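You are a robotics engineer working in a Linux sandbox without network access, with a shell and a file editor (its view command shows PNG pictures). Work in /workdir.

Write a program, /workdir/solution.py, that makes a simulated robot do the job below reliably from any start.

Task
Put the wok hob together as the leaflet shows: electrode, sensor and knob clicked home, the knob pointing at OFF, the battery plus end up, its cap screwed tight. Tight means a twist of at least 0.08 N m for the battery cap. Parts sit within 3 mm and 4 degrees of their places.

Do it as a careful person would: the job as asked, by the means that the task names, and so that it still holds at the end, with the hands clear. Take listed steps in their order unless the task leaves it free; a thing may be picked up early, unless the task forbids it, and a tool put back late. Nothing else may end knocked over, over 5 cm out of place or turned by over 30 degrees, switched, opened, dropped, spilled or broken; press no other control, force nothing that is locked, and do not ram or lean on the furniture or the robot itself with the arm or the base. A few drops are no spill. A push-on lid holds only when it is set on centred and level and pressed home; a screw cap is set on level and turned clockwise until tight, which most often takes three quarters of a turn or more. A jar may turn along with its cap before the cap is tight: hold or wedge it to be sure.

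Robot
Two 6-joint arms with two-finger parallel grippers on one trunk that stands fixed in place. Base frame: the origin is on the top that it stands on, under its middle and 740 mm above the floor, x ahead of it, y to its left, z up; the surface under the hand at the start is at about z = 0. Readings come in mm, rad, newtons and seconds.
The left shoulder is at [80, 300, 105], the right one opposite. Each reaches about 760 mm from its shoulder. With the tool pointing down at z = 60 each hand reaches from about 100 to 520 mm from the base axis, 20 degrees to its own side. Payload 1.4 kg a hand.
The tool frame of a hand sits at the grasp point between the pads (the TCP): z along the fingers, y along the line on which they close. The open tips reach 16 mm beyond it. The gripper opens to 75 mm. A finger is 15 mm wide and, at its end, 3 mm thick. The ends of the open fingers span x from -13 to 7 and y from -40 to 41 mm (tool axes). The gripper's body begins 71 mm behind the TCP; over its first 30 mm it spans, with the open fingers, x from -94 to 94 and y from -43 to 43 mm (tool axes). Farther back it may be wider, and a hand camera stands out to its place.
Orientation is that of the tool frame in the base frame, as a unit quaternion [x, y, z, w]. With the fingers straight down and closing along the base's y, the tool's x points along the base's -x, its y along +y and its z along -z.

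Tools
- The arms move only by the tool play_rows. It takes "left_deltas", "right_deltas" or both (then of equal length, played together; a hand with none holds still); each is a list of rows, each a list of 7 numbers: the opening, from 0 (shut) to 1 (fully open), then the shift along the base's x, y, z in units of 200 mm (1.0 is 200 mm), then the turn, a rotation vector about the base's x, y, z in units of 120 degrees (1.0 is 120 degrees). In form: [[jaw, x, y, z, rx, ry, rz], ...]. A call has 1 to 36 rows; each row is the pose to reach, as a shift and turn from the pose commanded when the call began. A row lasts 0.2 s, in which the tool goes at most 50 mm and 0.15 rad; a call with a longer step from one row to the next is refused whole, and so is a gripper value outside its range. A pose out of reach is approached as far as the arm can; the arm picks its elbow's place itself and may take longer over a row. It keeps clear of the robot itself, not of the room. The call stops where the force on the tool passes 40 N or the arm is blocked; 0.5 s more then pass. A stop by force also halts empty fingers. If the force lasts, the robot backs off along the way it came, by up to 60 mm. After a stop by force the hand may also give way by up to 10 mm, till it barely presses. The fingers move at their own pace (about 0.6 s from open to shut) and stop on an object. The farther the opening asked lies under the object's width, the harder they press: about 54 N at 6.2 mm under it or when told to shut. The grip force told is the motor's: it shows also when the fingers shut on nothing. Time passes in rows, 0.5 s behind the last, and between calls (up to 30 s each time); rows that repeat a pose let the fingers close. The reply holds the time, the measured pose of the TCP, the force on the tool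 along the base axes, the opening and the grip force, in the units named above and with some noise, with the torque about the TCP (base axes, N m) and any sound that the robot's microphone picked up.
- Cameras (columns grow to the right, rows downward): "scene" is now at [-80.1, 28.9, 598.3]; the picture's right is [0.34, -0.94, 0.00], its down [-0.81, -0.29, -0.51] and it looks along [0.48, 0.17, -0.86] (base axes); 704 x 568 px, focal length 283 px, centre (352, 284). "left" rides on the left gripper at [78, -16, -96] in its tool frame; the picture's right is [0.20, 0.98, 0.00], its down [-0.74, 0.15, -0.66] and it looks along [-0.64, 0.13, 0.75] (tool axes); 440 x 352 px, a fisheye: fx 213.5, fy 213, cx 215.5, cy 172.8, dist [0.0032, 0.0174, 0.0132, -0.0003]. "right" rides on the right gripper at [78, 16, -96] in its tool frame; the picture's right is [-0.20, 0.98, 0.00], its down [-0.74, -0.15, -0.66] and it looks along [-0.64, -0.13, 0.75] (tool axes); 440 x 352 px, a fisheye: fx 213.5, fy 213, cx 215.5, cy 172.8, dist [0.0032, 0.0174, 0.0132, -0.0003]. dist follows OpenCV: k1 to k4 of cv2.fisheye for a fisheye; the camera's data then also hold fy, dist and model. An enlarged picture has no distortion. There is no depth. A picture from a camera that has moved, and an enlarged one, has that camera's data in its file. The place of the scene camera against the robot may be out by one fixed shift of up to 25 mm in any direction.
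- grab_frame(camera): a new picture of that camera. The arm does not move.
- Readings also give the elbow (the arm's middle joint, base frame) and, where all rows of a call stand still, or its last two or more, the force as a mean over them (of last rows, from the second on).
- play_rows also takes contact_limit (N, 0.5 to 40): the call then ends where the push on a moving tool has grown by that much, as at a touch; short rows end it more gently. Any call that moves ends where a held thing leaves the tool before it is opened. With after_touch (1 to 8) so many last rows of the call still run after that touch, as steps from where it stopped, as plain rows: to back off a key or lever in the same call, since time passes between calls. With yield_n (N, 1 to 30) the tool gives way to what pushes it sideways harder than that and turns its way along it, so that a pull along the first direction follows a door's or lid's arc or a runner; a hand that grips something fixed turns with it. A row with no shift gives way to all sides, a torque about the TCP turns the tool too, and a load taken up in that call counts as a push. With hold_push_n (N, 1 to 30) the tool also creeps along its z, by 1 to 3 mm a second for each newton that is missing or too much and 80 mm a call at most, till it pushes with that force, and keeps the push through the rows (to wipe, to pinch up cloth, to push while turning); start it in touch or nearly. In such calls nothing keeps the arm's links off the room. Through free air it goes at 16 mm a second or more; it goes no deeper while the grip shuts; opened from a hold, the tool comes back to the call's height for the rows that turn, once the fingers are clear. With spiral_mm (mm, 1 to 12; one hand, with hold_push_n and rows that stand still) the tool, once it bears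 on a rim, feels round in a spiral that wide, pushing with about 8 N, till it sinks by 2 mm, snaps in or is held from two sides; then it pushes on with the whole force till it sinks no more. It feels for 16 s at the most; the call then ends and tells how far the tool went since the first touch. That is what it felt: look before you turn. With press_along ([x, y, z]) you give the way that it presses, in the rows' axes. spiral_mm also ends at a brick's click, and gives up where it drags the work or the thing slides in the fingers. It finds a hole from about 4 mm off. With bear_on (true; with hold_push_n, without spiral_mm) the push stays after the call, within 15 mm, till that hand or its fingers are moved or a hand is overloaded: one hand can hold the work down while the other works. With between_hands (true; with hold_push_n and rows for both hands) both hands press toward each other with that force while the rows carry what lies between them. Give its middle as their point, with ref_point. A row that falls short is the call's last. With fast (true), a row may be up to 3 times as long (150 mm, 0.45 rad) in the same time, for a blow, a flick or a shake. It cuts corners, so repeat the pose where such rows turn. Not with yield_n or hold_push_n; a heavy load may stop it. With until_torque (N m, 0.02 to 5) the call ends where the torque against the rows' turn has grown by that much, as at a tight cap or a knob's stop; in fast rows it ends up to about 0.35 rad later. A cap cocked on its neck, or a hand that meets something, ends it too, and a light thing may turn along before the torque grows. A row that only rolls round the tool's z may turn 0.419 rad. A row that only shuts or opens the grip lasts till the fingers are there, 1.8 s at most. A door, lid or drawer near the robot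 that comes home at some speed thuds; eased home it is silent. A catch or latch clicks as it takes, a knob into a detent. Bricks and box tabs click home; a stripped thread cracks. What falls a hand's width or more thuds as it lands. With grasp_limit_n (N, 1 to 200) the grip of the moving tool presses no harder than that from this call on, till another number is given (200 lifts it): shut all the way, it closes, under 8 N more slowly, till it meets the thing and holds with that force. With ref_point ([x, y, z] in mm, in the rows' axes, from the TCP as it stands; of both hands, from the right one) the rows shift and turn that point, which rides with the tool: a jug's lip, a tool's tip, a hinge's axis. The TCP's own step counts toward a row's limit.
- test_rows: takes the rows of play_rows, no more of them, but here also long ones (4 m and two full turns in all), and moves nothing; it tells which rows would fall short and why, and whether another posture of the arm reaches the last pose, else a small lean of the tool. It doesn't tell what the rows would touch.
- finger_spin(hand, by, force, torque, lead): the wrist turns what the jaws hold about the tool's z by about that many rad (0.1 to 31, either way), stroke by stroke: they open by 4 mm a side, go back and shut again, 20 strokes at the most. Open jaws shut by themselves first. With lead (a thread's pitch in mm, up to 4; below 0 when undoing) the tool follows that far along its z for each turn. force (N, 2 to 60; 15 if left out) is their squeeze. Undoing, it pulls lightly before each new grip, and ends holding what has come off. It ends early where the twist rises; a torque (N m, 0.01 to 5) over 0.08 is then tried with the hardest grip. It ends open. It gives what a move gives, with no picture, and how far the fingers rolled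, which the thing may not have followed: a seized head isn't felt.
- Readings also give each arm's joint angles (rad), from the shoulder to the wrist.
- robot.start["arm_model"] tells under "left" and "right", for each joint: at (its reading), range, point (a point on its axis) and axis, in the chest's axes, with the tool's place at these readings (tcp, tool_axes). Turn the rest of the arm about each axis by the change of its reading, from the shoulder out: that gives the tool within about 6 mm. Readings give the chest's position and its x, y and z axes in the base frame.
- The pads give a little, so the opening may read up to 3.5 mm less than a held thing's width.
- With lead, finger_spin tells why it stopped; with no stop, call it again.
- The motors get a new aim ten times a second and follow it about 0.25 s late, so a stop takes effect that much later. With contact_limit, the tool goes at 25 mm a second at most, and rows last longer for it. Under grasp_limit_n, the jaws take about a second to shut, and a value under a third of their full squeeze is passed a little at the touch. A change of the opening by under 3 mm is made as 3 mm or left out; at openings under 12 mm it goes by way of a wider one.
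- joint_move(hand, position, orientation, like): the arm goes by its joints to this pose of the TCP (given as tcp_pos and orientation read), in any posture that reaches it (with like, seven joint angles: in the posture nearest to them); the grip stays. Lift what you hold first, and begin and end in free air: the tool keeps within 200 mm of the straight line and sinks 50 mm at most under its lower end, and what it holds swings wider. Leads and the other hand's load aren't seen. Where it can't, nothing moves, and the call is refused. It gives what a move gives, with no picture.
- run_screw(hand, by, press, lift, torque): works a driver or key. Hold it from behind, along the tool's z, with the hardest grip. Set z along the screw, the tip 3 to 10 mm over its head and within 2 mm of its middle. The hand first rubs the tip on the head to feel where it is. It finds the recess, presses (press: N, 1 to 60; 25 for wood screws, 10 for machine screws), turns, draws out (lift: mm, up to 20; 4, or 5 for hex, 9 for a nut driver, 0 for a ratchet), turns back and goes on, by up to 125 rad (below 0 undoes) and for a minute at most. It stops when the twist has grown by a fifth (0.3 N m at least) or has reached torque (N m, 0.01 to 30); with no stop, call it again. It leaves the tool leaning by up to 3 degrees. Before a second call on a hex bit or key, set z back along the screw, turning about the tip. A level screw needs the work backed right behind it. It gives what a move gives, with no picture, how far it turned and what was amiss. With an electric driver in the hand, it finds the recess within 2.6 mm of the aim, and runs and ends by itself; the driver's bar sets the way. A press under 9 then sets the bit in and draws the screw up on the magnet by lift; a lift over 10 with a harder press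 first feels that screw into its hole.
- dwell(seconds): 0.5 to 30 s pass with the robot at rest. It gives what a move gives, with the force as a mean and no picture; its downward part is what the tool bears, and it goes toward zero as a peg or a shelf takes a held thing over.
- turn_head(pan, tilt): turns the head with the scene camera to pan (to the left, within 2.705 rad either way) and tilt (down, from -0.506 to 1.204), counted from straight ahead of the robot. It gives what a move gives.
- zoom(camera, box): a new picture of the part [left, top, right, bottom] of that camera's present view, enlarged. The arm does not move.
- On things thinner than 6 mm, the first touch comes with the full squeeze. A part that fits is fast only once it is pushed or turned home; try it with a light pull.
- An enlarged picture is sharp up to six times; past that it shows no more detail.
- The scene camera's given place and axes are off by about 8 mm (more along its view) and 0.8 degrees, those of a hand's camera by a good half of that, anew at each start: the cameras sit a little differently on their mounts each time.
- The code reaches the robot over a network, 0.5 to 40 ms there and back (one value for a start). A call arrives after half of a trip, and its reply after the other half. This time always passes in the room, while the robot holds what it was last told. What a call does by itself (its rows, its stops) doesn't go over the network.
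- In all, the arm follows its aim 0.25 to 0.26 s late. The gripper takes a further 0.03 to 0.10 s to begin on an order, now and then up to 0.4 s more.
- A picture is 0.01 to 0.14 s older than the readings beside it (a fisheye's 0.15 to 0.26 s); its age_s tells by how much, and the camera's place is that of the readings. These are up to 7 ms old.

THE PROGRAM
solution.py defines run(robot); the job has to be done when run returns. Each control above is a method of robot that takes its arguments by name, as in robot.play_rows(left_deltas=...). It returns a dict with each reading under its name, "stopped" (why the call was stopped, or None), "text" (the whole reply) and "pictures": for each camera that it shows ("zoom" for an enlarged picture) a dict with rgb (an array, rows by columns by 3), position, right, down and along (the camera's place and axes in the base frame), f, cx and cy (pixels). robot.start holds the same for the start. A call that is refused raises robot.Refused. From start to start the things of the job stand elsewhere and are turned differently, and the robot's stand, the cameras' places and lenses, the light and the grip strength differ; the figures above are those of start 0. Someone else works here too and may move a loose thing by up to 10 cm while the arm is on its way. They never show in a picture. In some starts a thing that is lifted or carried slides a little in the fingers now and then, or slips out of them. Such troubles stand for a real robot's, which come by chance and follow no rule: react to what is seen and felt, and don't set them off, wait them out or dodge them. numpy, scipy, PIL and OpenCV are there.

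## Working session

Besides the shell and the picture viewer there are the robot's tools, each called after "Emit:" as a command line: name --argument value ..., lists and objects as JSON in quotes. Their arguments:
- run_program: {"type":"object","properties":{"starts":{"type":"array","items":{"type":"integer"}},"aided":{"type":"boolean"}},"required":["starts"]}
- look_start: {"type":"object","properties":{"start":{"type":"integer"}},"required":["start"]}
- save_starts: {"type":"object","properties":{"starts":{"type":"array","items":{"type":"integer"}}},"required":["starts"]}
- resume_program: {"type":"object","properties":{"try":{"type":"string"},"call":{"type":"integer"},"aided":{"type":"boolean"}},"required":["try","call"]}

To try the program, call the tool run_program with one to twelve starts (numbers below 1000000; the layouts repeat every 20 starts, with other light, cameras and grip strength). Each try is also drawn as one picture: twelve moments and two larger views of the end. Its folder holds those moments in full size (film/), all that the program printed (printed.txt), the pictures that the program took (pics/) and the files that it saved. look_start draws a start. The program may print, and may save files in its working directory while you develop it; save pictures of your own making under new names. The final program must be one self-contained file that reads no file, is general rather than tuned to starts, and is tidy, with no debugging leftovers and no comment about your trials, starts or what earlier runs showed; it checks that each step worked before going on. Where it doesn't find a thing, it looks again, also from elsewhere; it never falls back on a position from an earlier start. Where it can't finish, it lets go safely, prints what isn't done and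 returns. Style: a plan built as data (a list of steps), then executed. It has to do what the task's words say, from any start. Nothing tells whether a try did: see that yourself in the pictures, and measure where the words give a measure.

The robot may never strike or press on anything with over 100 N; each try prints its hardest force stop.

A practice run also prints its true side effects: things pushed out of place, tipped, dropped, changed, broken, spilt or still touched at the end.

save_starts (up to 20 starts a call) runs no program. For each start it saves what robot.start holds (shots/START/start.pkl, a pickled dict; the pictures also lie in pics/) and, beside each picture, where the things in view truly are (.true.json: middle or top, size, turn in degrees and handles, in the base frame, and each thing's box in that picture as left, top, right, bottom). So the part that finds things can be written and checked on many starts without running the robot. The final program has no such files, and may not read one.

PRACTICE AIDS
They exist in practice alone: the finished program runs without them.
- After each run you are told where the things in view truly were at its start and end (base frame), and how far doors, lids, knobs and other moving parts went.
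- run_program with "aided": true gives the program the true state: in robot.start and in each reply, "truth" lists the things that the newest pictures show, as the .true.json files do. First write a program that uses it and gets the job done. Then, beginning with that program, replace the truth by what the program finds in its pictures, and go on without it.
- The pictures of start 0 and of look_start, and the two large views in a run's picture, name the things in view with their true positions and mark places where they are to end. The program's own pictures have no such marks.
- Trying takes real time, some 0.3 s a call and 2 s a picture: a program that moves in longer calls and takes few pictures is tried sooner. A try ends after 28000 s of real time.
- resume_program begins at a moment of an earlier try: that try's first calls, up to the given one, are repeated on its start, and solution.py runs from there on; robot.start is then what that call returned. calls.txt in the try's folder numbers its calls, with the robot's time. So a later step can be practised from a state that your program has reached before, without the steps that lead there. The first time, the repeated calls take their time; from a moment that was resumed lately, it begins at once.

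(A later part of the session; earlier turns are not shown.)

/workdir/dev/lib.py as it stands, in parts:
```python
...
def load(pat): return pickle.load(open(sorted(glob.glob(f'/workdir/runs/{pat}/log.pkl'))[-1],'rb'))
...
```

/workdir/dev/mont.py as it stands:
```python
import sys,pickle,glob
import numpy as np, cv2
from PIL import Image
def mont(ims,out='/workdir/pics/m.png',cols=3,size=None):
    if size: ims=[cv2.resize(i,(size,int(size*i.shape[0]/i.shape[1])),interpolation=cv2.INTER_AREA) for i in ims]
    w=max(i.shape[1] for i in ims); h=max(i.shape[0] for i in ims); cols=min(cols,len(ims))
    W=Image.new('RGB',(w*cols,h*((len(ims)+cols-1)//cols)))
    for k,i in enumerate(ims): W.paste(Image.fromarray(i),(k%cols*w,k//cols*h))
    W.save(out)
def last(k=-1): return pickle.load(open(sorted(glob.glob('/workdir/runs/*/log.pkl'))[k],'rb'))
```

```bash
cd /workdir/dev; python3 - <<'E'
from lib import *
L=load('010*'); print(L['notes'][-1],len(L['out']))
for o in L['out'][3:20:8]: print(o[:3],len(o[3]),str(o[4])[:900])
E
```

```text
[30s c3 v0] wall in calls 14.20 cpu 0.68 64
(25, -45, -30) 22 {'stopped': None, 'text': 'every row is in reach', 'every row is in reach': ''}
(25, -30, -30) 22 {'stopped': None, 'text': 'every row is in reach', 'every row is in reach': ''}
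(25, -15, -60) 22 {'stopped': None, 'text': "right hand would fall short: row 19, 20, 21, 22 (row 19: the arm would meet the robot's body; short by 8.0 mm and 0.0 rad; no clear posture reaches the last pose from here)", 'right hand would fall short': "row 19, 20, 21, 22 (row 19: the arm would meet the robot's body; short by 8.0 mm and 0.0 rad; no clear posture reaches the last pose from here)"}
```

```bash
cd /workdir; ls; ls src dev runs | head -100; wc -l src/*.py dev/*.py
```

```text
dev
lay.py
pics
runs
shots
solution.py
src
start0
dev:
a1.py
a3.py
armfit.py
e1.py
e2.py
e3.py
e4.py
e5.py
e6.py
e7.py
e8.py
hob.pkl
hobfit.py
kin0.py
lib.py
mk.sh
mont.py
off.py
partfit.py
sh.py
sub.py
t1.py
t2.py
t3.py
t4.py
t5.py
t6.py
t7.py
t8.py

runs:
001_start0
003_start0
004_start10
004_start2
005_start10
005_start2
006_start3
007_start14
008_start0
008_start3
009_start3
009_start7
010_start12

src:
a_geom.py
b_shapes.py
c_vision.py
d_arm.py
e_cell.py
f_parts.py
g_look.py
h_plan.py
y_dev.py
   233 src/a_geom.py
    62 src/b_shapes.py
   184 src/c_vision.py
   255 src/d_arm.py
   286 src/e_cell.py
   100 src/f_parts.py
    46 src/g_look.py
   155 src/h_plan.py
    44 src/y_dev.py
     9 dev/a1.py
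    20 dev/a3.py
    30 dev/armfit.py
    16 dev/e1.py
    28 dev/e2.py
    14 dev/e3.py
    45 dev/e4.py
    58 dev/e5.py
    17 dev/e6.py
    77 dev/e7.py
    17 dev/e8.py
    69 dev/hobfit.py
    71 dev/kin0.py
    47 dev/lib.py
    10 dev/mont.py
    30 dev/off.py
    66 dev/partfit.py
     3 dev/sh.py
     6 dev/sub.py
     6 dev/t1.py
    19 dev/t2.py
    17 dev/t3.py
     9 dev/t4.py
    16 dev/t5.py
    19 dev/t6.py
    19 dev/t7.py
    12 dev/t8.py
  2115 total
```

```bash
cd /workdir; cat src/a_geom.py src/b_shapes.py
```

```text
"""Assembles the wok hob: finds each part with the cameras, carries it to its seat and checks it there."""
import itertools
from dataclasses import dataclass, field

import cv2
import numpy as np
from scipy.linalg import block_diag
from scipy.spatial import ConvexHull
from scipy.spatial.transform import Rotation

# ---------------------------------------------------------------- poses (mm, rad)

DEG = np.pi / 180
X, Y, Z = np.eye(3)
norm = np.linalg.norm


def unit(v):
    v = np.asarray(v, float)
    return v / (norm(v, axis=-1, keepdims=True) + 1e-12)


def rot(vector):
    return cv2.Rodrigues(np.asarray(vector, float))[0]


def rotvec(R):
    v = np.array([R[2, 1] - R[1, 2], R[0, 2] - R[2, 0], R[1, 0] - R[0, 1]]) / 2
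    s, c = norm(v), (R[0, 0] + R[1, 1] + R[2, 2] - 1) / 2
    if c < -0.99:
        return Rotation.from_matrix(R).as_rotvec()
    return v if s < 1e-9 else v * np.arctan2(s, c) / s


def pose(R=None, p=(0, 0, 0)):
    T = np.eye(4)
    if R is not None:
        T[:3, :3] = R
    T[:3, 3] = p
    return T


def inv(T):
    return pose(T[:3, :3].T, -T[:3, :3].T @ T[:3, 3])


def apply(T, points):
    return np.asarray(points, float) @ T[:3, :3].T + T[:3, 3]


def nudge(v):
    """The pose made of the shift v[:3] and the turn v[3:]."""
    return pose(rot(v[3:6]), v[:3])


def moved(T, shift=(0, 0, 0), turn=(0, 0, 0)):
    """T shifted along, and turned in place about, the outer frame's axes."""
    return pose(rot(turn) @ T[:3, :3], T[:3, 3] + shift)


def gap(A, B):
    """The shift and turn with which moved() takes A to B."""
    return np.concatenate([B[:3, 3] - A[:3, 3], rotvec(B[:3, :3] @ A[:3, :3].T)])


def swing(a, b):
    """The smallest turn that takes direction a to direction b."""
    axis = np.cross(a, b)
    angle = np.arctan2(norm(axis), np.dot(a, b))
    return unit(axis if norm(axis) > 1e-9 else np.cross(a, [0.6, 0.8, 0.01])) * angle


def wrap(angle, period=2 * np.pi):
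    return (angle + period / 2) % period - period / 2


def heading(v):
    return np.arctan2(v[1], v[0])


# ---------------------------------------------------------------- solids

class Lathe:
    """A solid of revolution about an upright axis, given by its outline of (radius, height) corners."""

    def __init__(self, outline, paint, at=(0, 0)):
        self.outline, self.paint = np.array(outline, float), paint
        self.at = np.array([at[0], at[1], 0.0])
        (self.r0, self.z0), (self.r1, self.z1) = self.outline.T, np.roll(self.outline, -1, 0).T
        self.flat = np.abs(self.z1 - self.z0) < 1e-6
        self.wall = ~self.flat & (self.r0 + self.r1 > 0)
        run = unit(np.roll(self.outline, -1, 0) - self.outline)
        self.rims = self.outline[(self.r0 > 0) & ((run * np.roll(run, 1, 0)).sum(1) < 0.85)]
        self.centre = self.at + Z * (self.z0.min() + self.z0.max()) / 2
        self.reach = np.hypot(self.r0.max(), np.ptp(self.z0) / 2)

    def edges(self, eye, count):
        """Points and directions of the rims and of the outline as seen from eye."""
        points, along = [], []
        for r, z in self.rims:
            a = np.linspace(0, 2 * np.pi, max(10, count(2 * np.pi * r)), endpoint=False)
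            points.append(np.stack([r * np.cos(a), r * np.sin(a), z + 0 * a], 1))
            along.append(np.stack([-np.sin(a), np.cos(a), 0 * a], 1))
        eye = eye - self.at
        for r0, z0, r1, z1 in zip(*(v[self.wall] for v in (self.r0, self.z0, self.r1, self.z1))):
            c = (r0 + (r1 - r0) * (eye[2] - z0) / (z1 - z0)) / (norm(eye[:2]) + 1e-9)
            n = count(np.hypot(r1 - r0, z1 - z0) * (abs(c) < 0.98))
            for side in (-1, 1) if n else ():
                a = heading(eye) + side * np.arccos(np.clip(c, -1, 1))
                p, q = (np.array([r * np.cos(a), r * np.sin(a), z]) for r, z in ((r0, z0), (r1, z1)))
                points.append(p + np.outer((np.arange(n) + 0.5) / n, q - p))
                along.append(np.tile(unit(q - p), (n, 1)))
        return np.vstack(points) + self.at, np.vstack(along)

    def hit(self, eye, rays):
        """How far each ray goes until it meets the solid."""
        o, dz = eye - self.at, rays[:, 2:]
        dd, od, oo = (rays[:, :2] ** 2).sum(1)[:, None], (rays[:, :2] @ o[:2])[:, None], o[:2] @ o[:2]
        with np.errstate(all='ignore'):
            r0, r1 = self.r0[self.flat], self.r1[self.flat]
            t = (self.z0[self.flat] - o[2]) / dz
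            r = np.sqrt(oo + 2 * t * od + t * t * dd)
            found = [np.where((t > 0) & ((r - r0) * (r - r1) <= 0), t, np.inf)]
            r0, z0, r1, z1 = (v[self.wall] for v in (self.r0, self.z0, self.r1, self.z1))
            slope = (r1 - r0) / (z1 - z0)
            here = r0 + slope * (o[2] - z0)
            a, b = dd - (slope * dz) ** 2, od - here * slope * dz
            root = np.sqrt(b * b - a * (oo - here ** 2))
            for t in ((-b - root) / a, (-b + root) / a):
                z = o[2] + t * dz
                found.append(np.where((t > 0) & ((z - z0) * (z - z1) <= 0), t, np.inf))
        return np.hstack(found).min(1)

    def distance(self, points):
        """Distance of points from the surface, below zero inside."""
        r, z = norm(points[:, :2] - self.at[:2], axis=1)[:, None], points[:, 2:]
        real = self.flat | self.wall
        r0, z0, dr, dz = self.r0[real], self.z0[real], (self.r1 - self.r0)[real], (self.z1 - self.z0)[real]
        s = np.clip(((r - r0) * dr + (z - z0) * dz) / (dr * dr + dz * dz), 0, 1)
        near = np.sqrt(((r - r0 - s * dr) ** 2 + (z - z0 - s * dz) ** 2).min(1))
        crossed = ((z0 > z) != (z0 + dz > z)) & (r < r0 + dr * (z - z0) / (dz + 1e-12))
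        return np.where(crossed.sum(1) % 2, -near, near)

    def skin(self, spacing):
        """Points spread over the surface."""
        points = []
        for p, q in zip(self.outline, np.roll(self.outline, -1, 0)):
            for r, z in np.linspace(p, q, int(norm(q - p) / spacing * (p[0] + q[0] > 0)) + 1, endpoint=False):
                a = np.linspace(0, 2 * np.pi, int(2 * np.pi * r / spacing) + 1 + 3 * (r > 2), endpoint=False)
                points.append(np.stack([r * np.cos(a), r * np.sin(a), z + 0 * a], 1))
        return np.vstack(points) + self.at


class Block:
    """A convex solid, given by its corners."""

    def __init__(self, corners, paint):
        self.corners, self.paint = np.array(corners, float), paint
        hull = ConvexHull(self.corners)
        self.planes = np.unique(hull.equations.round(6), axis=0)
        self.ridges = sorted({tuple(sorted(set(hull.simplices[i]) & set(hull.simplices[j])))
                              for i, row in enumerate(hull.neighbors) for j in row
                              if hull.equations[i, :3] @ hull.equations[j, :3] < 0.97})
        self.centre = self.corners.mean(0)
        self.reach = norm(self.corners - self.centre, axis=1).max()

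    def edges(self, eye, count):
        points, along = [], []
        for p, q in self.corners[np.array(self.ridges)]:
            n = max(1, count(norm(q - p)))
            points.append(p + np.outer((np.arange(n) + 0.5) / n, q - p))
            along.append(np.tile(unit(q - p), (n, 1)))
        return np.vstack(points), np.vstack(along)

    def hit(self, eye, rays):
        slope = rays @ self.planes[:, :3].T + 1e-12
        t = -(self.planes[:, :3] @ eye + self.planes[:, 3]) / slope
        enter, leave = np.where(slope < 0, t, -np.inf).max(1), np.where(slope > 0, t, np.inf).min(1)
        return np.where((enter < leave) & (enter > 0), enter, np.inf)

    def distance(self, points):
        return (points @ self.planes[:, :3].T + self.planes[:, 3]).max(1)

    def skin(self, spacing):
        points = [self.corners, self.edges(None, lambda length: int(length / spacing))[0]]
        for a, b, c in self.corners[ConvexHull(self.corners).simplices]:
            n = int(2 * max(norm(b - a), norm(c - a)) / spacing) + 1
            points.append([a + (i * (b - a) + j * (c - a)) / n for i in range(n) for j in range(n - i)])
        return np.vstack(points)


def box(xs, ys, zs, paint, T=np.eye(4)):
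    return Block(apply(T, list(itertools.product(xs, ys, zs))), paint)


def skin(solids, spacing):
    """Points over the outside of some solids, about spacing apart."""
    points = np.vstack([s.skin(spacing) for s in solids])
    points = points[np.min([s.distance(points) for s in solids], 0) > -0.5]
    kept = []
    while len(points):
        kept.append(points[0])
        points = points[norm(points - points[0], axis=1) > 0.7 * spacing]
    return np.array(kept)


def distance(things, points, enough):
    """Distance of each point from the nearest solid, told up to enough; things is a list of (solids, pose)."""
    flat = points.reshape(-1, 3)
    result, squares = np.full(len(flat), float(enough)), (flat * flat).sum(1)
    for solids, T in things:
        for solid in solids:
            c = apply(T, solid.centre)
            near = np.flatnonzero(squares - 2 * (flat @ c) < (solid.reach + enough) ** 2 - c @ c)
            if len(near):
                result[near] = np.minimum(result[near], solid.distance(apply(inv(T), flat[near])))
    return result.reshape(points.shape[:-1])


def cast(things, eye, rays):
    """Depth and number of the first solid along each ray; things is a list of (solids, pose)."""
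    depth, which = np.full(len(rays), np.inf), np.full(len(rays), -1)
    for number, (solid, T) in enumerate((s, T) for solids, T in things for s in solids):
        to = apply(T, solid.centre) - eye
        beyond = to @ to - solid.reach ** 2
        near = np.flatnonzero(rays @ to > (np.sqrt(beyond) if beyond > 0 else -np.inf))
        if len(near):
            t = solid.hit(apply(inv(T), eye), rays[near] @ T[:3, :3])
            closer = t < depth[near]
            depth[near[closer]], which[near[closer]] = t[closer], number
    return depth, which


# ---------------------------------------------------------------- the hob, its parts and the gripper
# The world frame is the hob's: on the table under the middle of the case, x toward its back, y to the left.

WORLD = np.eye(4)
BURNER, SPINDLE, WELL = (35.25, 0), (-100, -75), (-100, 75)
WHITE_SOCKET, BRASS_SOCKET = (-10.8, 44.05), (-10.8, -44.05)


def tube(inner, outer, low, high, paint, at=(0, 0), bevel=0.0):
    top = [(outer, high - bevel), (outer - bevel, high)] if bevel else [(outer, high)]
    top += [(inner + bevel, high), (inner, high - bevel)] if bevel and inner else [(inner, high)]
    return Lathe([(inner, low), (outer, low), *top], paint, at)


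HOB = [box((-138, 138), (-125, 125), (26.2, 72), 'cream'),
       tube(0, 83.2, 72, 78, 'steel', BURNER, 3.2),
       tube(15.4, 23, 78, 92, 'steel', BURNER, 0.6),
       tube(3.7, 8, 78, 88, 'white', WHITE_SOCKET, 0.6),
       tube(4.7, 8, 78, 88, 'brass', BRASS_SOCKET, 0.6),
       tube(0, 4, 72, 94, 'brass', SPINDLE, 1),
       tube(7.7, 10.75, 72, 83, 'black', WELL, 0.6)]
BOARD = [box((-154.7, 155), (-400, 400), (0, 11.7), 'wood'), box((-143, -107), (-385, -235), (12, 26), 'wood')]
KEEP_CLEAR = [box((225, 600), (-900, 900), (0, 290), None), box((340, 600), (-1200, 1200), (0, 900), None),
              box((-150, 170), (-640, -400), (0, 82), None), box((-110, 130), (-620, -415), (0, 120), None),
              box((-115, 170), (455, 640), (0, 45), None), box((-250, 400), (630, 1100), (0, 90), None)]

ELECTRODE = [Lathe([(0, 0), (2.5, 0), (3.5, 1), (3.5, 9), (6.2, 9), (6.2, 25), (4, 29), (0, 29)], 'white'),
             tube(0, 1.2, 29, 35, 'steel', bevel=0.7)]
SENSOR = [Lathe([(0, 0), (3.5, 0), (4.5, 1), (4.5, 9), (6.5, 9), (6.5, 22), (0, 22)], 'brass'),
          Lathe([(0, 22), (3, 22), (3, 31), (1, 37), (0, 37)], 'copper')]
BURNER_HEAD = [Lathe([(0, 0), (13.5, 0), (15, 1.5), (15, 14), (48, 14), (48, 19), (34.3, 19), (34.3, 21.2), (32.2, 23.5),
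                      (0, 23.5)], 'steel'), tube(10.4, 16, 23.5, 40, 'steel', bevel=0.6)]
FLAME_RING = [tube(35, 48, 0, 14, 'brass', bevel=0.6)]
RING_COVER = [Lathe([(30, 0), (33.5, 0), (34.4, 0.9), (34.4, 6.6), (50, 6.6), (50, 13.8), (49.4, 14.4), (30.6, 14.4),
                     (30, 13.8)], 'black')]
CROWN = [Lathe([(0, 0), (8.5, 0), (10, 1.5), (10, 10), (19, 10), (19, 21.4), (18.4, 22), (13, 22), (12.4, 21.4),
                (12.4, 13.7), (0, 13.7)], 'brass')]
CROWN_COVER = [Lathe([(0, 0), (10.5, 0), (12, 1.5), (12, 7), (21, 7), (21, 14), (0, 16)], 'black')]
COLLAR = [tube(4.4, 23.7, 0, 8.9, 'red', bevel=0.6)]
BATTERY = [tube(0, 7, 0, 37, 'green'), tube(6.9, 7, 37, 49.3, 'copper'), tube(0, 6.9, 37, 49.3, 'green'),
           tube(0, 2.7, 49.3, 50.5, 'steel')]
KNOB = [tube(0, 19, 0, 15, 'black', bevel=3.1), box((-16.5, 16.5), (-5, 5), (15, 26.2), 'black'),
        box((1, 15), (-3, 3), (26.2, 26.6), 'white')]
CAP = [Lathe([(11.2, 0), (15, 0), (15, 23.7), (14.1, 24.8), (0, 24.8), (0, 22), (11.2, 22)], 'black')]
WOK_STAND = [tube(85, 93, 0, 13.5, 'black')] + [
    box(radii, (-3.15, 3.15), heights, 'black', pose(rot(Z * angle * DEG)))
    for angle in (45, 135, 225, 315) for radii, heights in (((86, 93.4), (13.5, 61.8)), ((40.2, 93.4), (61.8, 73.7)))]

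# A finger's cross-sections along the tool's z: z, span in x, span in y from the pad outward.
FINGER_SECTIONS = ((15.7, (-6.5, 5), (0, 2)), (-15, (-34, 5), (0, 6.5)), (-30, (-50, 5), (1, 13)),
                   (-53, (-90, 5), (3, 23.5)), (-68, (-92, 5), (3, 23.5)))
FINGER = [Block([(x, y, z) for z, xs, ys in pair for x in xs for y in ys], 'black')
          for pair in zip(FINGER_SECTIONS, FINGER_SECTIONS[1:])]
PALM = [box((-94, 7), (-48, 48), (-97, -66), 'black'), tube(0, 31, -195, -97, 'black', (-44, 0))]
CAMERA_CASE = box((-14, 14), (-14, 14), (-29, -1), 'black')
FULL_OPENING = 75.0


def finger_poses(opening):
    return pose(p=Y * opening / 2), pose(np.diag([1, -1, 1]), -Y * opening / 2)
```

```bash
cd /workdir; cat src/c_vision.py src/d_arm.py
```

```text
# ---------------------------------------------------------------- pictures and edge fitting

class View:
    """A picture with its lens; `told` is the camera's pose as read, `T` the best guess of the true one."""

    def __init__(self, picture, camera):
        self.camera = camera
        self.rgb = np.asarray(picture['rgb'], np.float32)
        self.size = np.array(self.rgb.shape[1::-1])
        self.focal = np.array([picture['f'], picture.get('fy', picture['f'])], float)
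        self.centre = np.array([picture['cx'], picture['cy']], float) - 0.5
        self.bend = picture.get('dist') if picture.get('model') == 'fisheye' else None
        u, _, vt = np.linalg.svd(np.array([picture['right'], picture['down'], picture['along']], float).T)
        self.T = self.told = pose(u @ vt, picture['position'])
        self.smooth = cv2.GaussianBlur(self.rgb, (0, 0), 0.7)

    def stretch(self, angle):
        return 1 + sum(k * angle ** (2 * i + 2) for i, k in enumerate(self.bend))

    def lens(self, p):
        """Pixels of points given in the camera's frame."""
        if self.bend is None:
            return p[..., :2] / np.maximum(p[..., 2:], 1e-3) * self.focal + self.centre
        r = norm(p[..., :2], axis=-1, keepdims=True) + 1e-9
        angle = np.arctan2(r, p[..., 2:])
        return p[..., :2] / r * angle * self.stretch(angle) * self.focal + self.centre

    def pixels(self, points):
        return self.lens(apply(inv(self.T), points))

    def rays(self, pixels):
        p = (np.asarray(pixels, float) - self.centre) / self.focal
        ahead = np.ones(p.shape[:-1] + (1,))
        if self.bend is not None:
            angle = r = norm(p, axis=-1, keepdims=True) + 1e-9
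            for _ in range(8):
                angle = r / self.stretch(angle)
            p, ahead = p / r * np.sin(angle), np.cos(angle)
        return unit(np.concatenate([p, ahead], -1)) @ self.T[:3, :3].T

    def on_level(self, pixels, height):
        rays, eye = self.rays(pixels), self.T[:3, 3]
        return eye + rays * (height - eye[2]) / np.minimum(rays[..., 2:], -1e-3)

    def shows(self, pixels, margin=3):
        inside = ((pixels > margin) & (pixels < self.size - 1 - margin)).all(-1)
        if self.bend is not None:
            inside &= norm((pixels - self.centre) / self.focal, axis=-1) < 1.02
        return inside


def sample(image, pixels):
    pixels = np.asarray(pixels, np.float32)
    return cv2.remap(image, pixels[..., 0], pixels[..., 1], cv2.INTER_LINEAR, borderMode=cv2.BORDER_REPLICATE)


class Trace:
    """The edges of some solids that a view shows, and the picture's edges that lie near them."""

    def __init__(self, view, solids, T, blockers=(), spacing=5.0):
        """T and the blockers' poses are in the camera's frame."""
        self.view = view
        eye = inv(T)[:3, 3]
        parts = []
        for solid in solids:
            step = spacing * max(norm(solid.centre - eye), 60) / view.focal[0]
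            parts.append(solid.edges(eye, lambda length: int(min(length / step, 30 + length / step / 4, 220) + 0.5)))
        points, along = (np.vstack(v) for v in zip(*parts))
        p = apply(T, points)
        keep = np.flatnonzero(view.shows(view.lens(p)) & (p[:, 2] > 15))
        self.in_frame = len(keep)
        p = p[keep]
        keep = keep[(cast([(solids, T), *blockers], np.zeros(3), unit(p))[0] > norm(p, axis=1) - 0.4)
                    & (norm(np.cross(along[keep] @ T[:3, :3].T, unit(p)), axis=1) > 0.25)]
        self.points, self.along = points[keep], along[keep]
        self.lay(T)

    def lay(self, T):
        self.at = self.view.lens(apply(T, self.points))
        self.tangent = unit(self.view.lens(apply(T, self.points + 0.05 * self.along)) - self.at)
        self.normal = self.tangent[:, ::-1] * [1, -1]

    def search(self, reach):
        """Finds the strongest picture edges across each model edge, within reach pixels."""
        self.offsets, self.strength = np.zeros((2, len(self.at), 4))
        if not len(self.at):
            return
        steps = np.arange(-int(reach) - 2, int(reach) + 3)
        line = self.at[:, None] + steps[:, None] * self.normal[:, None]
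        colour = sum(sample(self.view.smooth, line + k * self.tangent[:, None]) for k in (-1.5, 0, 1.5)) / 3
        slope = norm(colour[:, 2:] - colour[:, :-2], axis=2)
        a, b, c = slope[:, :-2], slope[:, 1:-1], slope[:, 2:]
        contrast = (b - 3) / (colour[:, 2:-2].mean(2) + 50)
        strength = np.where((b > a) & (b >= c) & (contrast > 0.025), contrast / (np.abs(contrast) + 0.12), 0)
        place = steps[2:-2] + 0.5 * (a - c) / np.minimum(a - 2 * b + c, -1e-6)
        best = np.argsort(-strength, axis=1)[:, :4]
        self.strength = np.take_along_axis(strength, best, 1)
        self.offsets = np.where(self.strength > 0, np.take_along_axis(place, best, 1), 1e3)

    def across(self, T):
        return ((self.view.lens(apply(T, self.points)) - self.at) * self.normal).sum(1)

    def match(self, across, scale):
        """The miss of each edge point against its likeliest picture edge, and the weight of that pairing."""
        miss = self.offsets - across[:, None]
        weight = self.strength / (1 + (miss / scale) ** 2) ** 2
        rows, best = np.arange(len(miss)), weight.argmax(1)
        return miss[rows, best], weight[rows, best]

    def support(self, T, within=1.2):
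        """For each edge point, whether the picture has an edge there."""
        self.lay(T)
        self.search(3)
        return ((np.abs(self.offsets) < within) & (self.strength > 0.22)).any(1)

    def slides(self, reach, count=1):
        """The shifts in the picture, up to reach pixels, at which the edges match best."""
        shrink = max(1.0, reach / 30)
        image = cv2.resize(self.view.smooth, None, fx=1 / shrink, fy=1 / shrink, interpolation=cv2.INTER_AREA)
        image = np.log(cv2.GaussianBlur(image, (0, 0), 0.8) + 40)
        gx, gy = cv2.Sobel(image, -1, 1, 0) / 8, cv2.Sobel(image, -1, 0, 1) / 8
        size = (gx * gx + gy * gy).sum(2) + 0.025 ** 2
        r = int(np.ceil(reach / shrink))
        fields = [np.pad(cv2.GaussianBlur(f.sum(2) / size, (0, 0), 0.8), r + 1)
                  for f in (gx * gx - gy * gy, 2 * gx * gy)]
        score = np.zeros((2 * r + 1, 2 * r + 1), np.float32)
        for (u, v), (nx, ny) in zip(((self.at + 0.5) / shrink).astype(int) + 1, self.normal.astype(np.float32)):
            window = np.s_[v:v + 2 * r + 1, u:u + 2 * r + 1]
            score += (nx * nx - ny * ny) * fields[0][window] + 2 * nx * ny * fields[1][window]
        v, u = np.nonzero(score == cv2.dilate(score, np.ones((5, 5))))
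        return [(np.array([u[i], v[i]]) - r) * shrink for i in np.argsort(-score[v, u])[:count]]


@dataclass
class Sight:
    """Solids expected in a view. place(x) is their pose in the camera's frame for the unknowns x."""
    view: View
    solids: list
    place: object
    blockers: object = lambda x: ()
    weight: float = 1.0
    scale: float = 1.0      # pixels for each unit of the reach of a search


@dataclass
class Fit:
    x: np.ndarray
    spread: np.ndarray
    shares: list
    counts: list

    @property
    def share(self):
        """The part of all expected edge points that the pictures bear out."""
        return float(np.dot(self.shares, self.counts) / max(sum(self.counts), 1))


EDGE_NOISE = 1.0


def fit_edges(sights, prior, start=None, reaches=(10, 5, 3)):
    """Finds the unknowns (zero on average, with covariance or deviations prior) that lay the models on the pictures."""
    prior = np.asarray(prior, float)
    stiffness = np.diag(prior ** -2.0) if prior.ndim == 1 else np.linalg.inv(prior)
    x = np.zeros(len(prior)) if start is None else np.array(start, float)
    for reach in reaches:
        traces = [Trace(s.view, s.solids, s.place(x), s.blockers(x)) for s in sights]
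        slopes = []
        for s, trace in zip(sights, traces):
            trace.search(max(3, reach * s.scale))
            slopes.append(np.stack([trace.across(s.place(x + step)) for step in 1e-5 * np.eye(len(x))], 1) / 1e-5)
        step = np.zeros(len(x))
        for narrow in np.geomspace(0.6, 0.2, 8):
            A, b = stiffness.copy(), -stiffness @ (x + step)
            for s, trace, J in zip(sights, traces, slopes):
                miss, weight = trace.match(J @ step, max(0.8, narrow * max(3, reach * s.scale)))
                weight = weight * s.weight / EDGE_NOISE ** 2
                A, b = A + J.T @ (J * weight[:, None]), b + J.T @ (weight * miss)
            step += np.linalg.solve(A, b)
        x = x + step
    found = [trace.support(s.place(x)) for s, trace in zip(sights, traces)]
    return Fit(x, np.linalg.inv(A), [f.mean() if len(f) else 0.0 for f in found], [len(f) for f in found])


# ---------------------------------------------------------------- arms

class Trouble(Exception):
    """A step that didn't work out."""


def link(axis, angle, shift):
    """Poses that shift and then turn about one of their own axes, for an array of angles."""
    T = np.zeros(np.shape(angle) + (4, 4))
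    i, j = (axis + 1) % 3, (axis + 2) % 3
    T[..., axis, axis] = T[..., 3, 3] = 1
    T[..., i, i] = T[..., j, j] = np.cos(angle)
    T[..., j, i], T[..., i, j], T[..., :3, 3] = np.sin(angle), -np.sin(angle), shift
    return T


def place(frames, points):
    """The points as carried by each of many frames."""
    return np.asarray(points, float) @ np.swapaxes(frames[..., :3, :3], -1, -2) + frames[..., None, :3, 3]


class Kinematics:
    """An arm's links, and the errors between its readings and its true pose, learnt from its camera's views."""

    JOINTS, AXES = [0, 1, 3, 4, 5, 6], (2, 1, 1, 1, 0, 2)
    SHOULDER, UPPER, FORE, WRIST, TOOL = (20, 0, 105), 264, (-60, 0, 245.1), 74.1, np.array([44.1, 0, 166.25])
    MASSES = ((1, 1.47, (0, 0, 132)), (2, 0.98, (-30, 0, 122)), (3, 0.47, (-28, 0, 52)), (4, 0.4, (0, 0, 35)),
              (5, 0.75, (9, 0, 71)))
    BASE, ZERO, SAG, MOUNT = (slice(i, i + 6) for i in range(0, 24, 6))

    def __init__(self, hand, start):
        self.hand, self.side = hand, 1 if hand == 'right' else -1
        model = start['arm_model'][hand]
        self.low, self.high = np.array(model['range'])[self.JOINTS].T
        self.foot = np.array([*model['point'][0][:2], 0.0])
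        self.signs = np.array([self.side, 1, 1, 1, self.side, self.side])
        self.told_mount = inv(self.told_pose(start)) @ View(start['pictures'][hand], hand).told
        self.stand = self.trim = np.eye(4)
        self.usual = np.zeros(24)
        self.usual[self.SAG] = np.array([0.04, 0.04, 0.02, 0.25, 0.25, 0.25]) * DEG
        self.doubt = np.diag(np.r_[20, 20, 4, np.array([0.5, 0.8, 1, 0.7, 0.6, 1, 3, 2, 1.5]) * DEG,
                                   np.array([0.01, 0.03, 0.05, 0.15, 0.2, 0.2]) * DEG,
                                   5, 5, 5, np.full(3, 0.7 * DEG)] ** 2)
        self.errors, self.spread, self.fixes = self.usual.copy(), self.doubt, []

    def told_pose(self, reading):
        return pose(Rotation.from_quat(reading[self.hand + '_orientation']).as_matrix(), reading[self.hand + '_tcp_pos'])

    def chain(self, q, T=np.eye(4)):
        """The frames of the six links and of the tool, for one or many sets of joint angles."""
        angles = (q - [0, 0, 0, 0, np.pi / 2, 0]) * self.signs
        frames = []
        for i, shift in enumerate((self.foot, self.SHOULDER, Z * self.UPPER, self.FORE, Z * self.WRIST, 0)):
            T = T @ link(self.AXES[i], angles[..., i], shift)
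            frames.append(T)
        return frames + [T @ pose(p=self.TOOL)]

    def jacobian(self, frames):
        axes = np.array([f[:3, a] for f, a in zip(frames, self.AXES)]) * self.signs[:, None]
        return np.vstack([np.cross(axes, [frames[6][:3, 3] - f[:3, 3] for f in frames[:6]]).T, axes.T])

    def weight_torque(self, q):
        frames, torque = self.chain(q), np.zeros(np.shape(q))
        for k, mass, centre in self.MASSES:
            centre = place(frames[k], [centre])[..., 0, :]
            for i in range(1, k + 1):
                arm, axis = centre - frames[i][..., :3, 3], frames[i][..., :3, self.AXES[i]]
                torque[..., i] += 0.00981 * mass * (arm[..., 0] * axis[..., 1] - arm[..., 1] * axis[..., 0])
        return torque * self.signs

    def base(self, errors=None):
        """The robot's base frame in the world, as this arm has it."""
        errors = self.errors if errors is None else errors
        return self.trim @ self.stand @ pose(p=self.foot) @ nudge(errors[self.BASE]) @ pose(p=-self.foot)

    def frames(self, q, errors=None, torque=None):
        """The true frames in the world for joint angles as read."""
        errors = self.errors if errors is None else errors
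        torque = self.weight_torque(q) if torque is None else torque
        return self.chain(q + errors[self.ZERO] + errors[self.SAG] * torque, self.base(errors))

    def mount(self, errors=None):
        return self.told_mount @ nudge((self.errors if errors is None else errors)[self.MOUNT])

    def ideal_joints(self, T):
        R = T[..., :3, :3]
        wrist = T[..., :3, 3] - R @ self.TOOL - self.foot
        yaw = np.arctan2(wrist[..., 1], wrist[..., 0])
        R = link(2, -yaw, 0)[..., :3, :3] @ R
        pitch = np.arctan2(R[..., 0, 2], R[..., 2, 2]) % (2 * np.pi)
        out = np.hypot(wrist[..., 0], wrist[..., 1]) - self.SHOULDER[0] - self.WRIST * np.sin(pitch)
        up = wrist[..., 2] - self.SHOULDER[2] - self.WRIST * np.cos(pitch)
        fore = norm(self.FORE)
        with np.errstate(invalid='ignore'):
            bend = np.arccos((out ** 2 + up ** 2 - self.UPPER ** 2 - fore ** 2) / (2 * self.UPPER * fore))
        lift = np.arctan2(out, up) - np.arctan2(fore * np.sin(bend), self.UPPER + fore * np.cos(bend))
        elbow = bend - np.arctan2(self.FORE[0], self.FORE[2])
        angles = [yaw, lift, elbow, pitch - lift - elbow, -np.arcsin(np.clip(R[..., 1, 2], -1, 1)),
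                  np.arctan2(R[..., 1, 0], R[..., 1, 1])]
        return np.stack(angles, -1) * self.signs + [0, 0, 0, 0, np.pi / 2, 0]

    def joints(self, T):
        """The readings at which the tool truly has the world pose T; not a number where it is out of reach."""
        q = self.ideal_joints(inv(self.base()) @ T) - self.errors[self.ZERO]
        return q - self.errors[self.SAG] * self.weight_torque(q)

    def slack(self, q):
        """How far the joints are from their stops and from a straight elbow."""
        low = np.maximum(self.low, [-9, -9, 0.45, -9, 0.25, -9])
        high = np.minimum(self.high, [9, 9, 9, 9, np.pi - 0.25, 9])
        return np.nan_to_num(np.minimum(q - low, high - q).min(-1), nan=-1.0)

    def camera_slopes(self, q):
        """The camera's poses at the joint angles q, and how they change, in their own frames, with each error."""
        torque = self.weight_torque(q)
        poses = [self.frames(q, e, torque)[6] @ self.mount(e) for e in self.errors + 1e-6 * np.eye(25, 24, -1)]
        change = np.linalg.inv(poses[0]) @ np.array(poses[1:]) / 1e-6
        return poses[0], np.moveaxis(change[..., (0, 1, 2, 2, 0, 1), (3, 3, 3, 1, 2, 0)], 0, -1)

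    def learn(self):
        """Fits the errors to all camera poses measured so far; poses that disagree with the rest count less."""
        q, seen, weights = (np.array(v) for v in zip(*self.fixes))
        stiffness, self.trim = np.linalg.inv(self.doubt), np.eye(4)
        for turn in range(4):
            poses, J = self.camera_slopes(q)
            miss = np.array([gap(np.eye(4), inv(a) @ b) for a, b in zip(poses, seen)])
            trust = 1 / (1 + (turn > 1) * np.einsum('ni,nij,nj->n', miss, weights, miss) / 20)
            JW = np.swapaxes(J, 1, 2) @ (weights * trust[:, None, None])
            self.spread = np.linalg.inv(stiffness + (JW @ J).sum(0))
            self.errors = self.errors + self.spread @ (np.einsum('nij,nj->i', JW, miss)
                                                       - stiffness @ (self.errors - self.usual))


class Arm(Kinematics):
    """An arm's state, its bulk and its moves."""

    # Balls that cover the links: link, first centre, last centre, number, radius.
    LINK_BALLS = ((0, (5, 0, 25), (15, 0, 105), 3, 47), (1, (0, 0, 50), (0, 0, 170), 4, 30),
                  (1, (0, 0, 210), (0, 0, 264), 2, 48), (2, (-55, 0, 55), (-60, 0, 245), 6, 37),
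                  (3, (-65, 0, 35), (-70, 0, 74), 2, 42), (5, (0, 0, 0), (0, 0, 50), 3, 34))

    STIFFNESS = np.array([80, 80, 80, 10, 10, 10]) * 1000.0     # N mm a radian

    def __init__(self, link_to, hand, start):
        super().__init__(hand, start)
        self.link = link_to
        self.aim, self.jaw = self.told_pose(start), FULL_OPENING
        self.load, self.bias = None, np.zeros(6)
        self.radii = np.concatenate([[r] * n for *_, n, r in self.LINK_BALLS])
        self.skins = {}
        for fine, tip, rest in ((True, 4, 12), (False, 14, 26)):
            stalk = np.linspace((-20, 0, -135), apply(self.told_mount, -12 * Z), 7)
            self.skins[fine] = (np.vstack([skin(FINGER[:1], tip), skin(FINGER[1:], rest)]),
                                np.vstack([skin(PALM[:1], 1.4 * rest), stalk,
                                           apply(self.told_mount, skin([CAMERA_CASE], rest))]))

    def read(self, name):
        return self.link.reading[f'{self.hand}_{name}']

    @property
    def opening(self):
        return float(self.read('opening'))

    @property
    def q(self):
        """The joint angles as read, sharpened by the finer reading of the tool's place."""
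        q = np.array(self.read('joint angles'))[self.JOINTS]
        frames = self.chain(q)
        J, weight = self.jacobian(frames), np.repeat([0.1, 0.0007], 3) ** -2
        miss = gap(frames[6], self.told_pose(self.link.reading))
        return q + np.linalg.solve(J.T @ (J * weight[:, None]) + np.eye(6) / 0.0004 ** 2, J.T @ (weight * miss))

    @property
    def tool(self):
        return self.frames(self.q)[6]

    def balls(self, frames):
        return np.concatenate([place(frames[k], np.linspace(a, b, n)) for k, a, b, n, _ in self.LINK_BALLS], -2)

    def hand_points(self, opening, fine):
        finger, rest = self.skins[fine]
        return np.vstack([apply(T, finger) for T in finger_poses(opening)] + [rest])

    def gripper(self, tool):
        return [(FINGER, tool @ T) for T in finger_poses(self.opening)] + [(PALM, tool)]

    def bulk(self):
        """The arm as things that hide others from a camera."""
        frames = self.frames(self.q)
        things = [([CAMERA_CASE], frames[6] @ self.mount())] + self.gripper(frames[6])
        for k, a, b, _, r in self.LINK_BALLS[:-1]:
            way = np.subtract(b, a)
            things.append(([tube(0, 0.9 * r, -0.7 * r, norm(way) + 0.7 * r, None)],
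                           frames[k] @ pose(rot(swing(Z, unit(way))), a)))
        return things

    def play(self, poses, **options):
        """Plays tool poses given in the frame of the readings. Tells why the arm was stopped, if it was."""
        for i in range(0, len(poses), 36):
            rows = [[self.jaw / FULL_OPENING, *gap(self.aim, T) / np.repeat([200, 120 * DEG], 3)]
                    for T in poses[i:i + 36]]
            reply = self.link.call('play_rows', **{self.hand + '_deltas': np.array(rows).tolist()}, **options)
            if reply['stopped']:
                self.aim = self.told_pose(reply)
                return reply['stopped']
            self.aim = poses[i:i + 36][-1]
        return None

    def follow(self, corners, pace=1.0, rest=1, **options):
        """Goes straight, in joint angles, through the corners, easing in and out."""
        corners = np.array([self.ideal_joints(self.aim), *corners])
        if not np.isfinite(corners[0]).all():
            corners[0] = self.q
        way = np.vstack([np.linspace(a, b, 24, endpoint=False) for a, b in zip(corners, corners[1:])] + [corners[-1]])
        poses = self.chain(way)[6]
        steps = [gap(a, b) for a, b in zip(poses, poses[1:])]
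        rows = np.cumsum([0] + [max(norm(s[:3]) / 42, norm(s[3:]) / 0.13) / pace + 1e-9 for s in steps])
        count = int(np.ceil(rows[-1] + min(rows[-1], 2)))
        speed = np.minimum(np.minimum(np.arange(count), np.arange(count)[::-1]) + 1, 3)
        marks = np.cumsum(speed) / speed.sum() * rows[-1]
        poses = list(self.chain(np.stack([np.interp(marks, rows, a) for a in way.T], 1))[6])
        return self.play(poses + poses[-1:] * rest, **options)

    def steer(self, tool, force=(0, 0, 0), rest=0, stride=10.0, **options):
        """Goes straight to a nearby world pose of the tool, leaning on what it meets there with the given force."""
        q = self.joints(tool)
        if self.slack(q) < 0:
            raise Trouble(f'the {self.hand} arm is at the end of its reach')
        q = q + self.bias + self.jacobian(self.frames(q))[:3].T @ force / self.STIFFNESS
        way = gap(self.aim, self.chain(np.clip(q, self.low + 0.005, self.high - 0.005))[6])
        count = int(max(norm(way[:3]), 200 * norm(way[3:])) / stride) + 1
        poses = [moved(self.aim, *np.split(way * i / count, 2)) for i in range(1, count + 1)]
        return self.play(poses + poses[-1:] * rest, **options)

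    def correct(self, miss, point):
        """Takes a miss (shift of the point, turn) into the bias with which the arm is steered."""
        frames = self.frames(self.q)
        shift = miss[:3] + np.cross(miss[3:], frames[6][:3, 3] - point)
        self.bias = self.bias + np.linalg.solve(self.jacobian(frames), np.r_[shift, miss[3:]])

    def settle(self, goal, held=np.eye(4), within=(0.5, 1.0), tries=7):
        """Brings the frame held, which rides on the tool, to goal, within so many mm sideways and upward."""
        for _ in range(tries):
            self.steer(goal @ inv(held))
            miss = gap(self.tool @ held, goal)
            if norm(miss[:2]) < within[0] and abs(miss[2]) < within[1] and norm(miss[3:]) < DEG:
                break
            self.correct(0.6 * miss, goal[:3, 3])
        note('settle', _ + 1, miss[:3], miss[3:] / DEG)  # dev

    def grip(self, opening, **options):
        self.jaw = float(np.clip(opening, 0, FULL_OPENING))
        return self.play([self.aim] * 2, **options)
```

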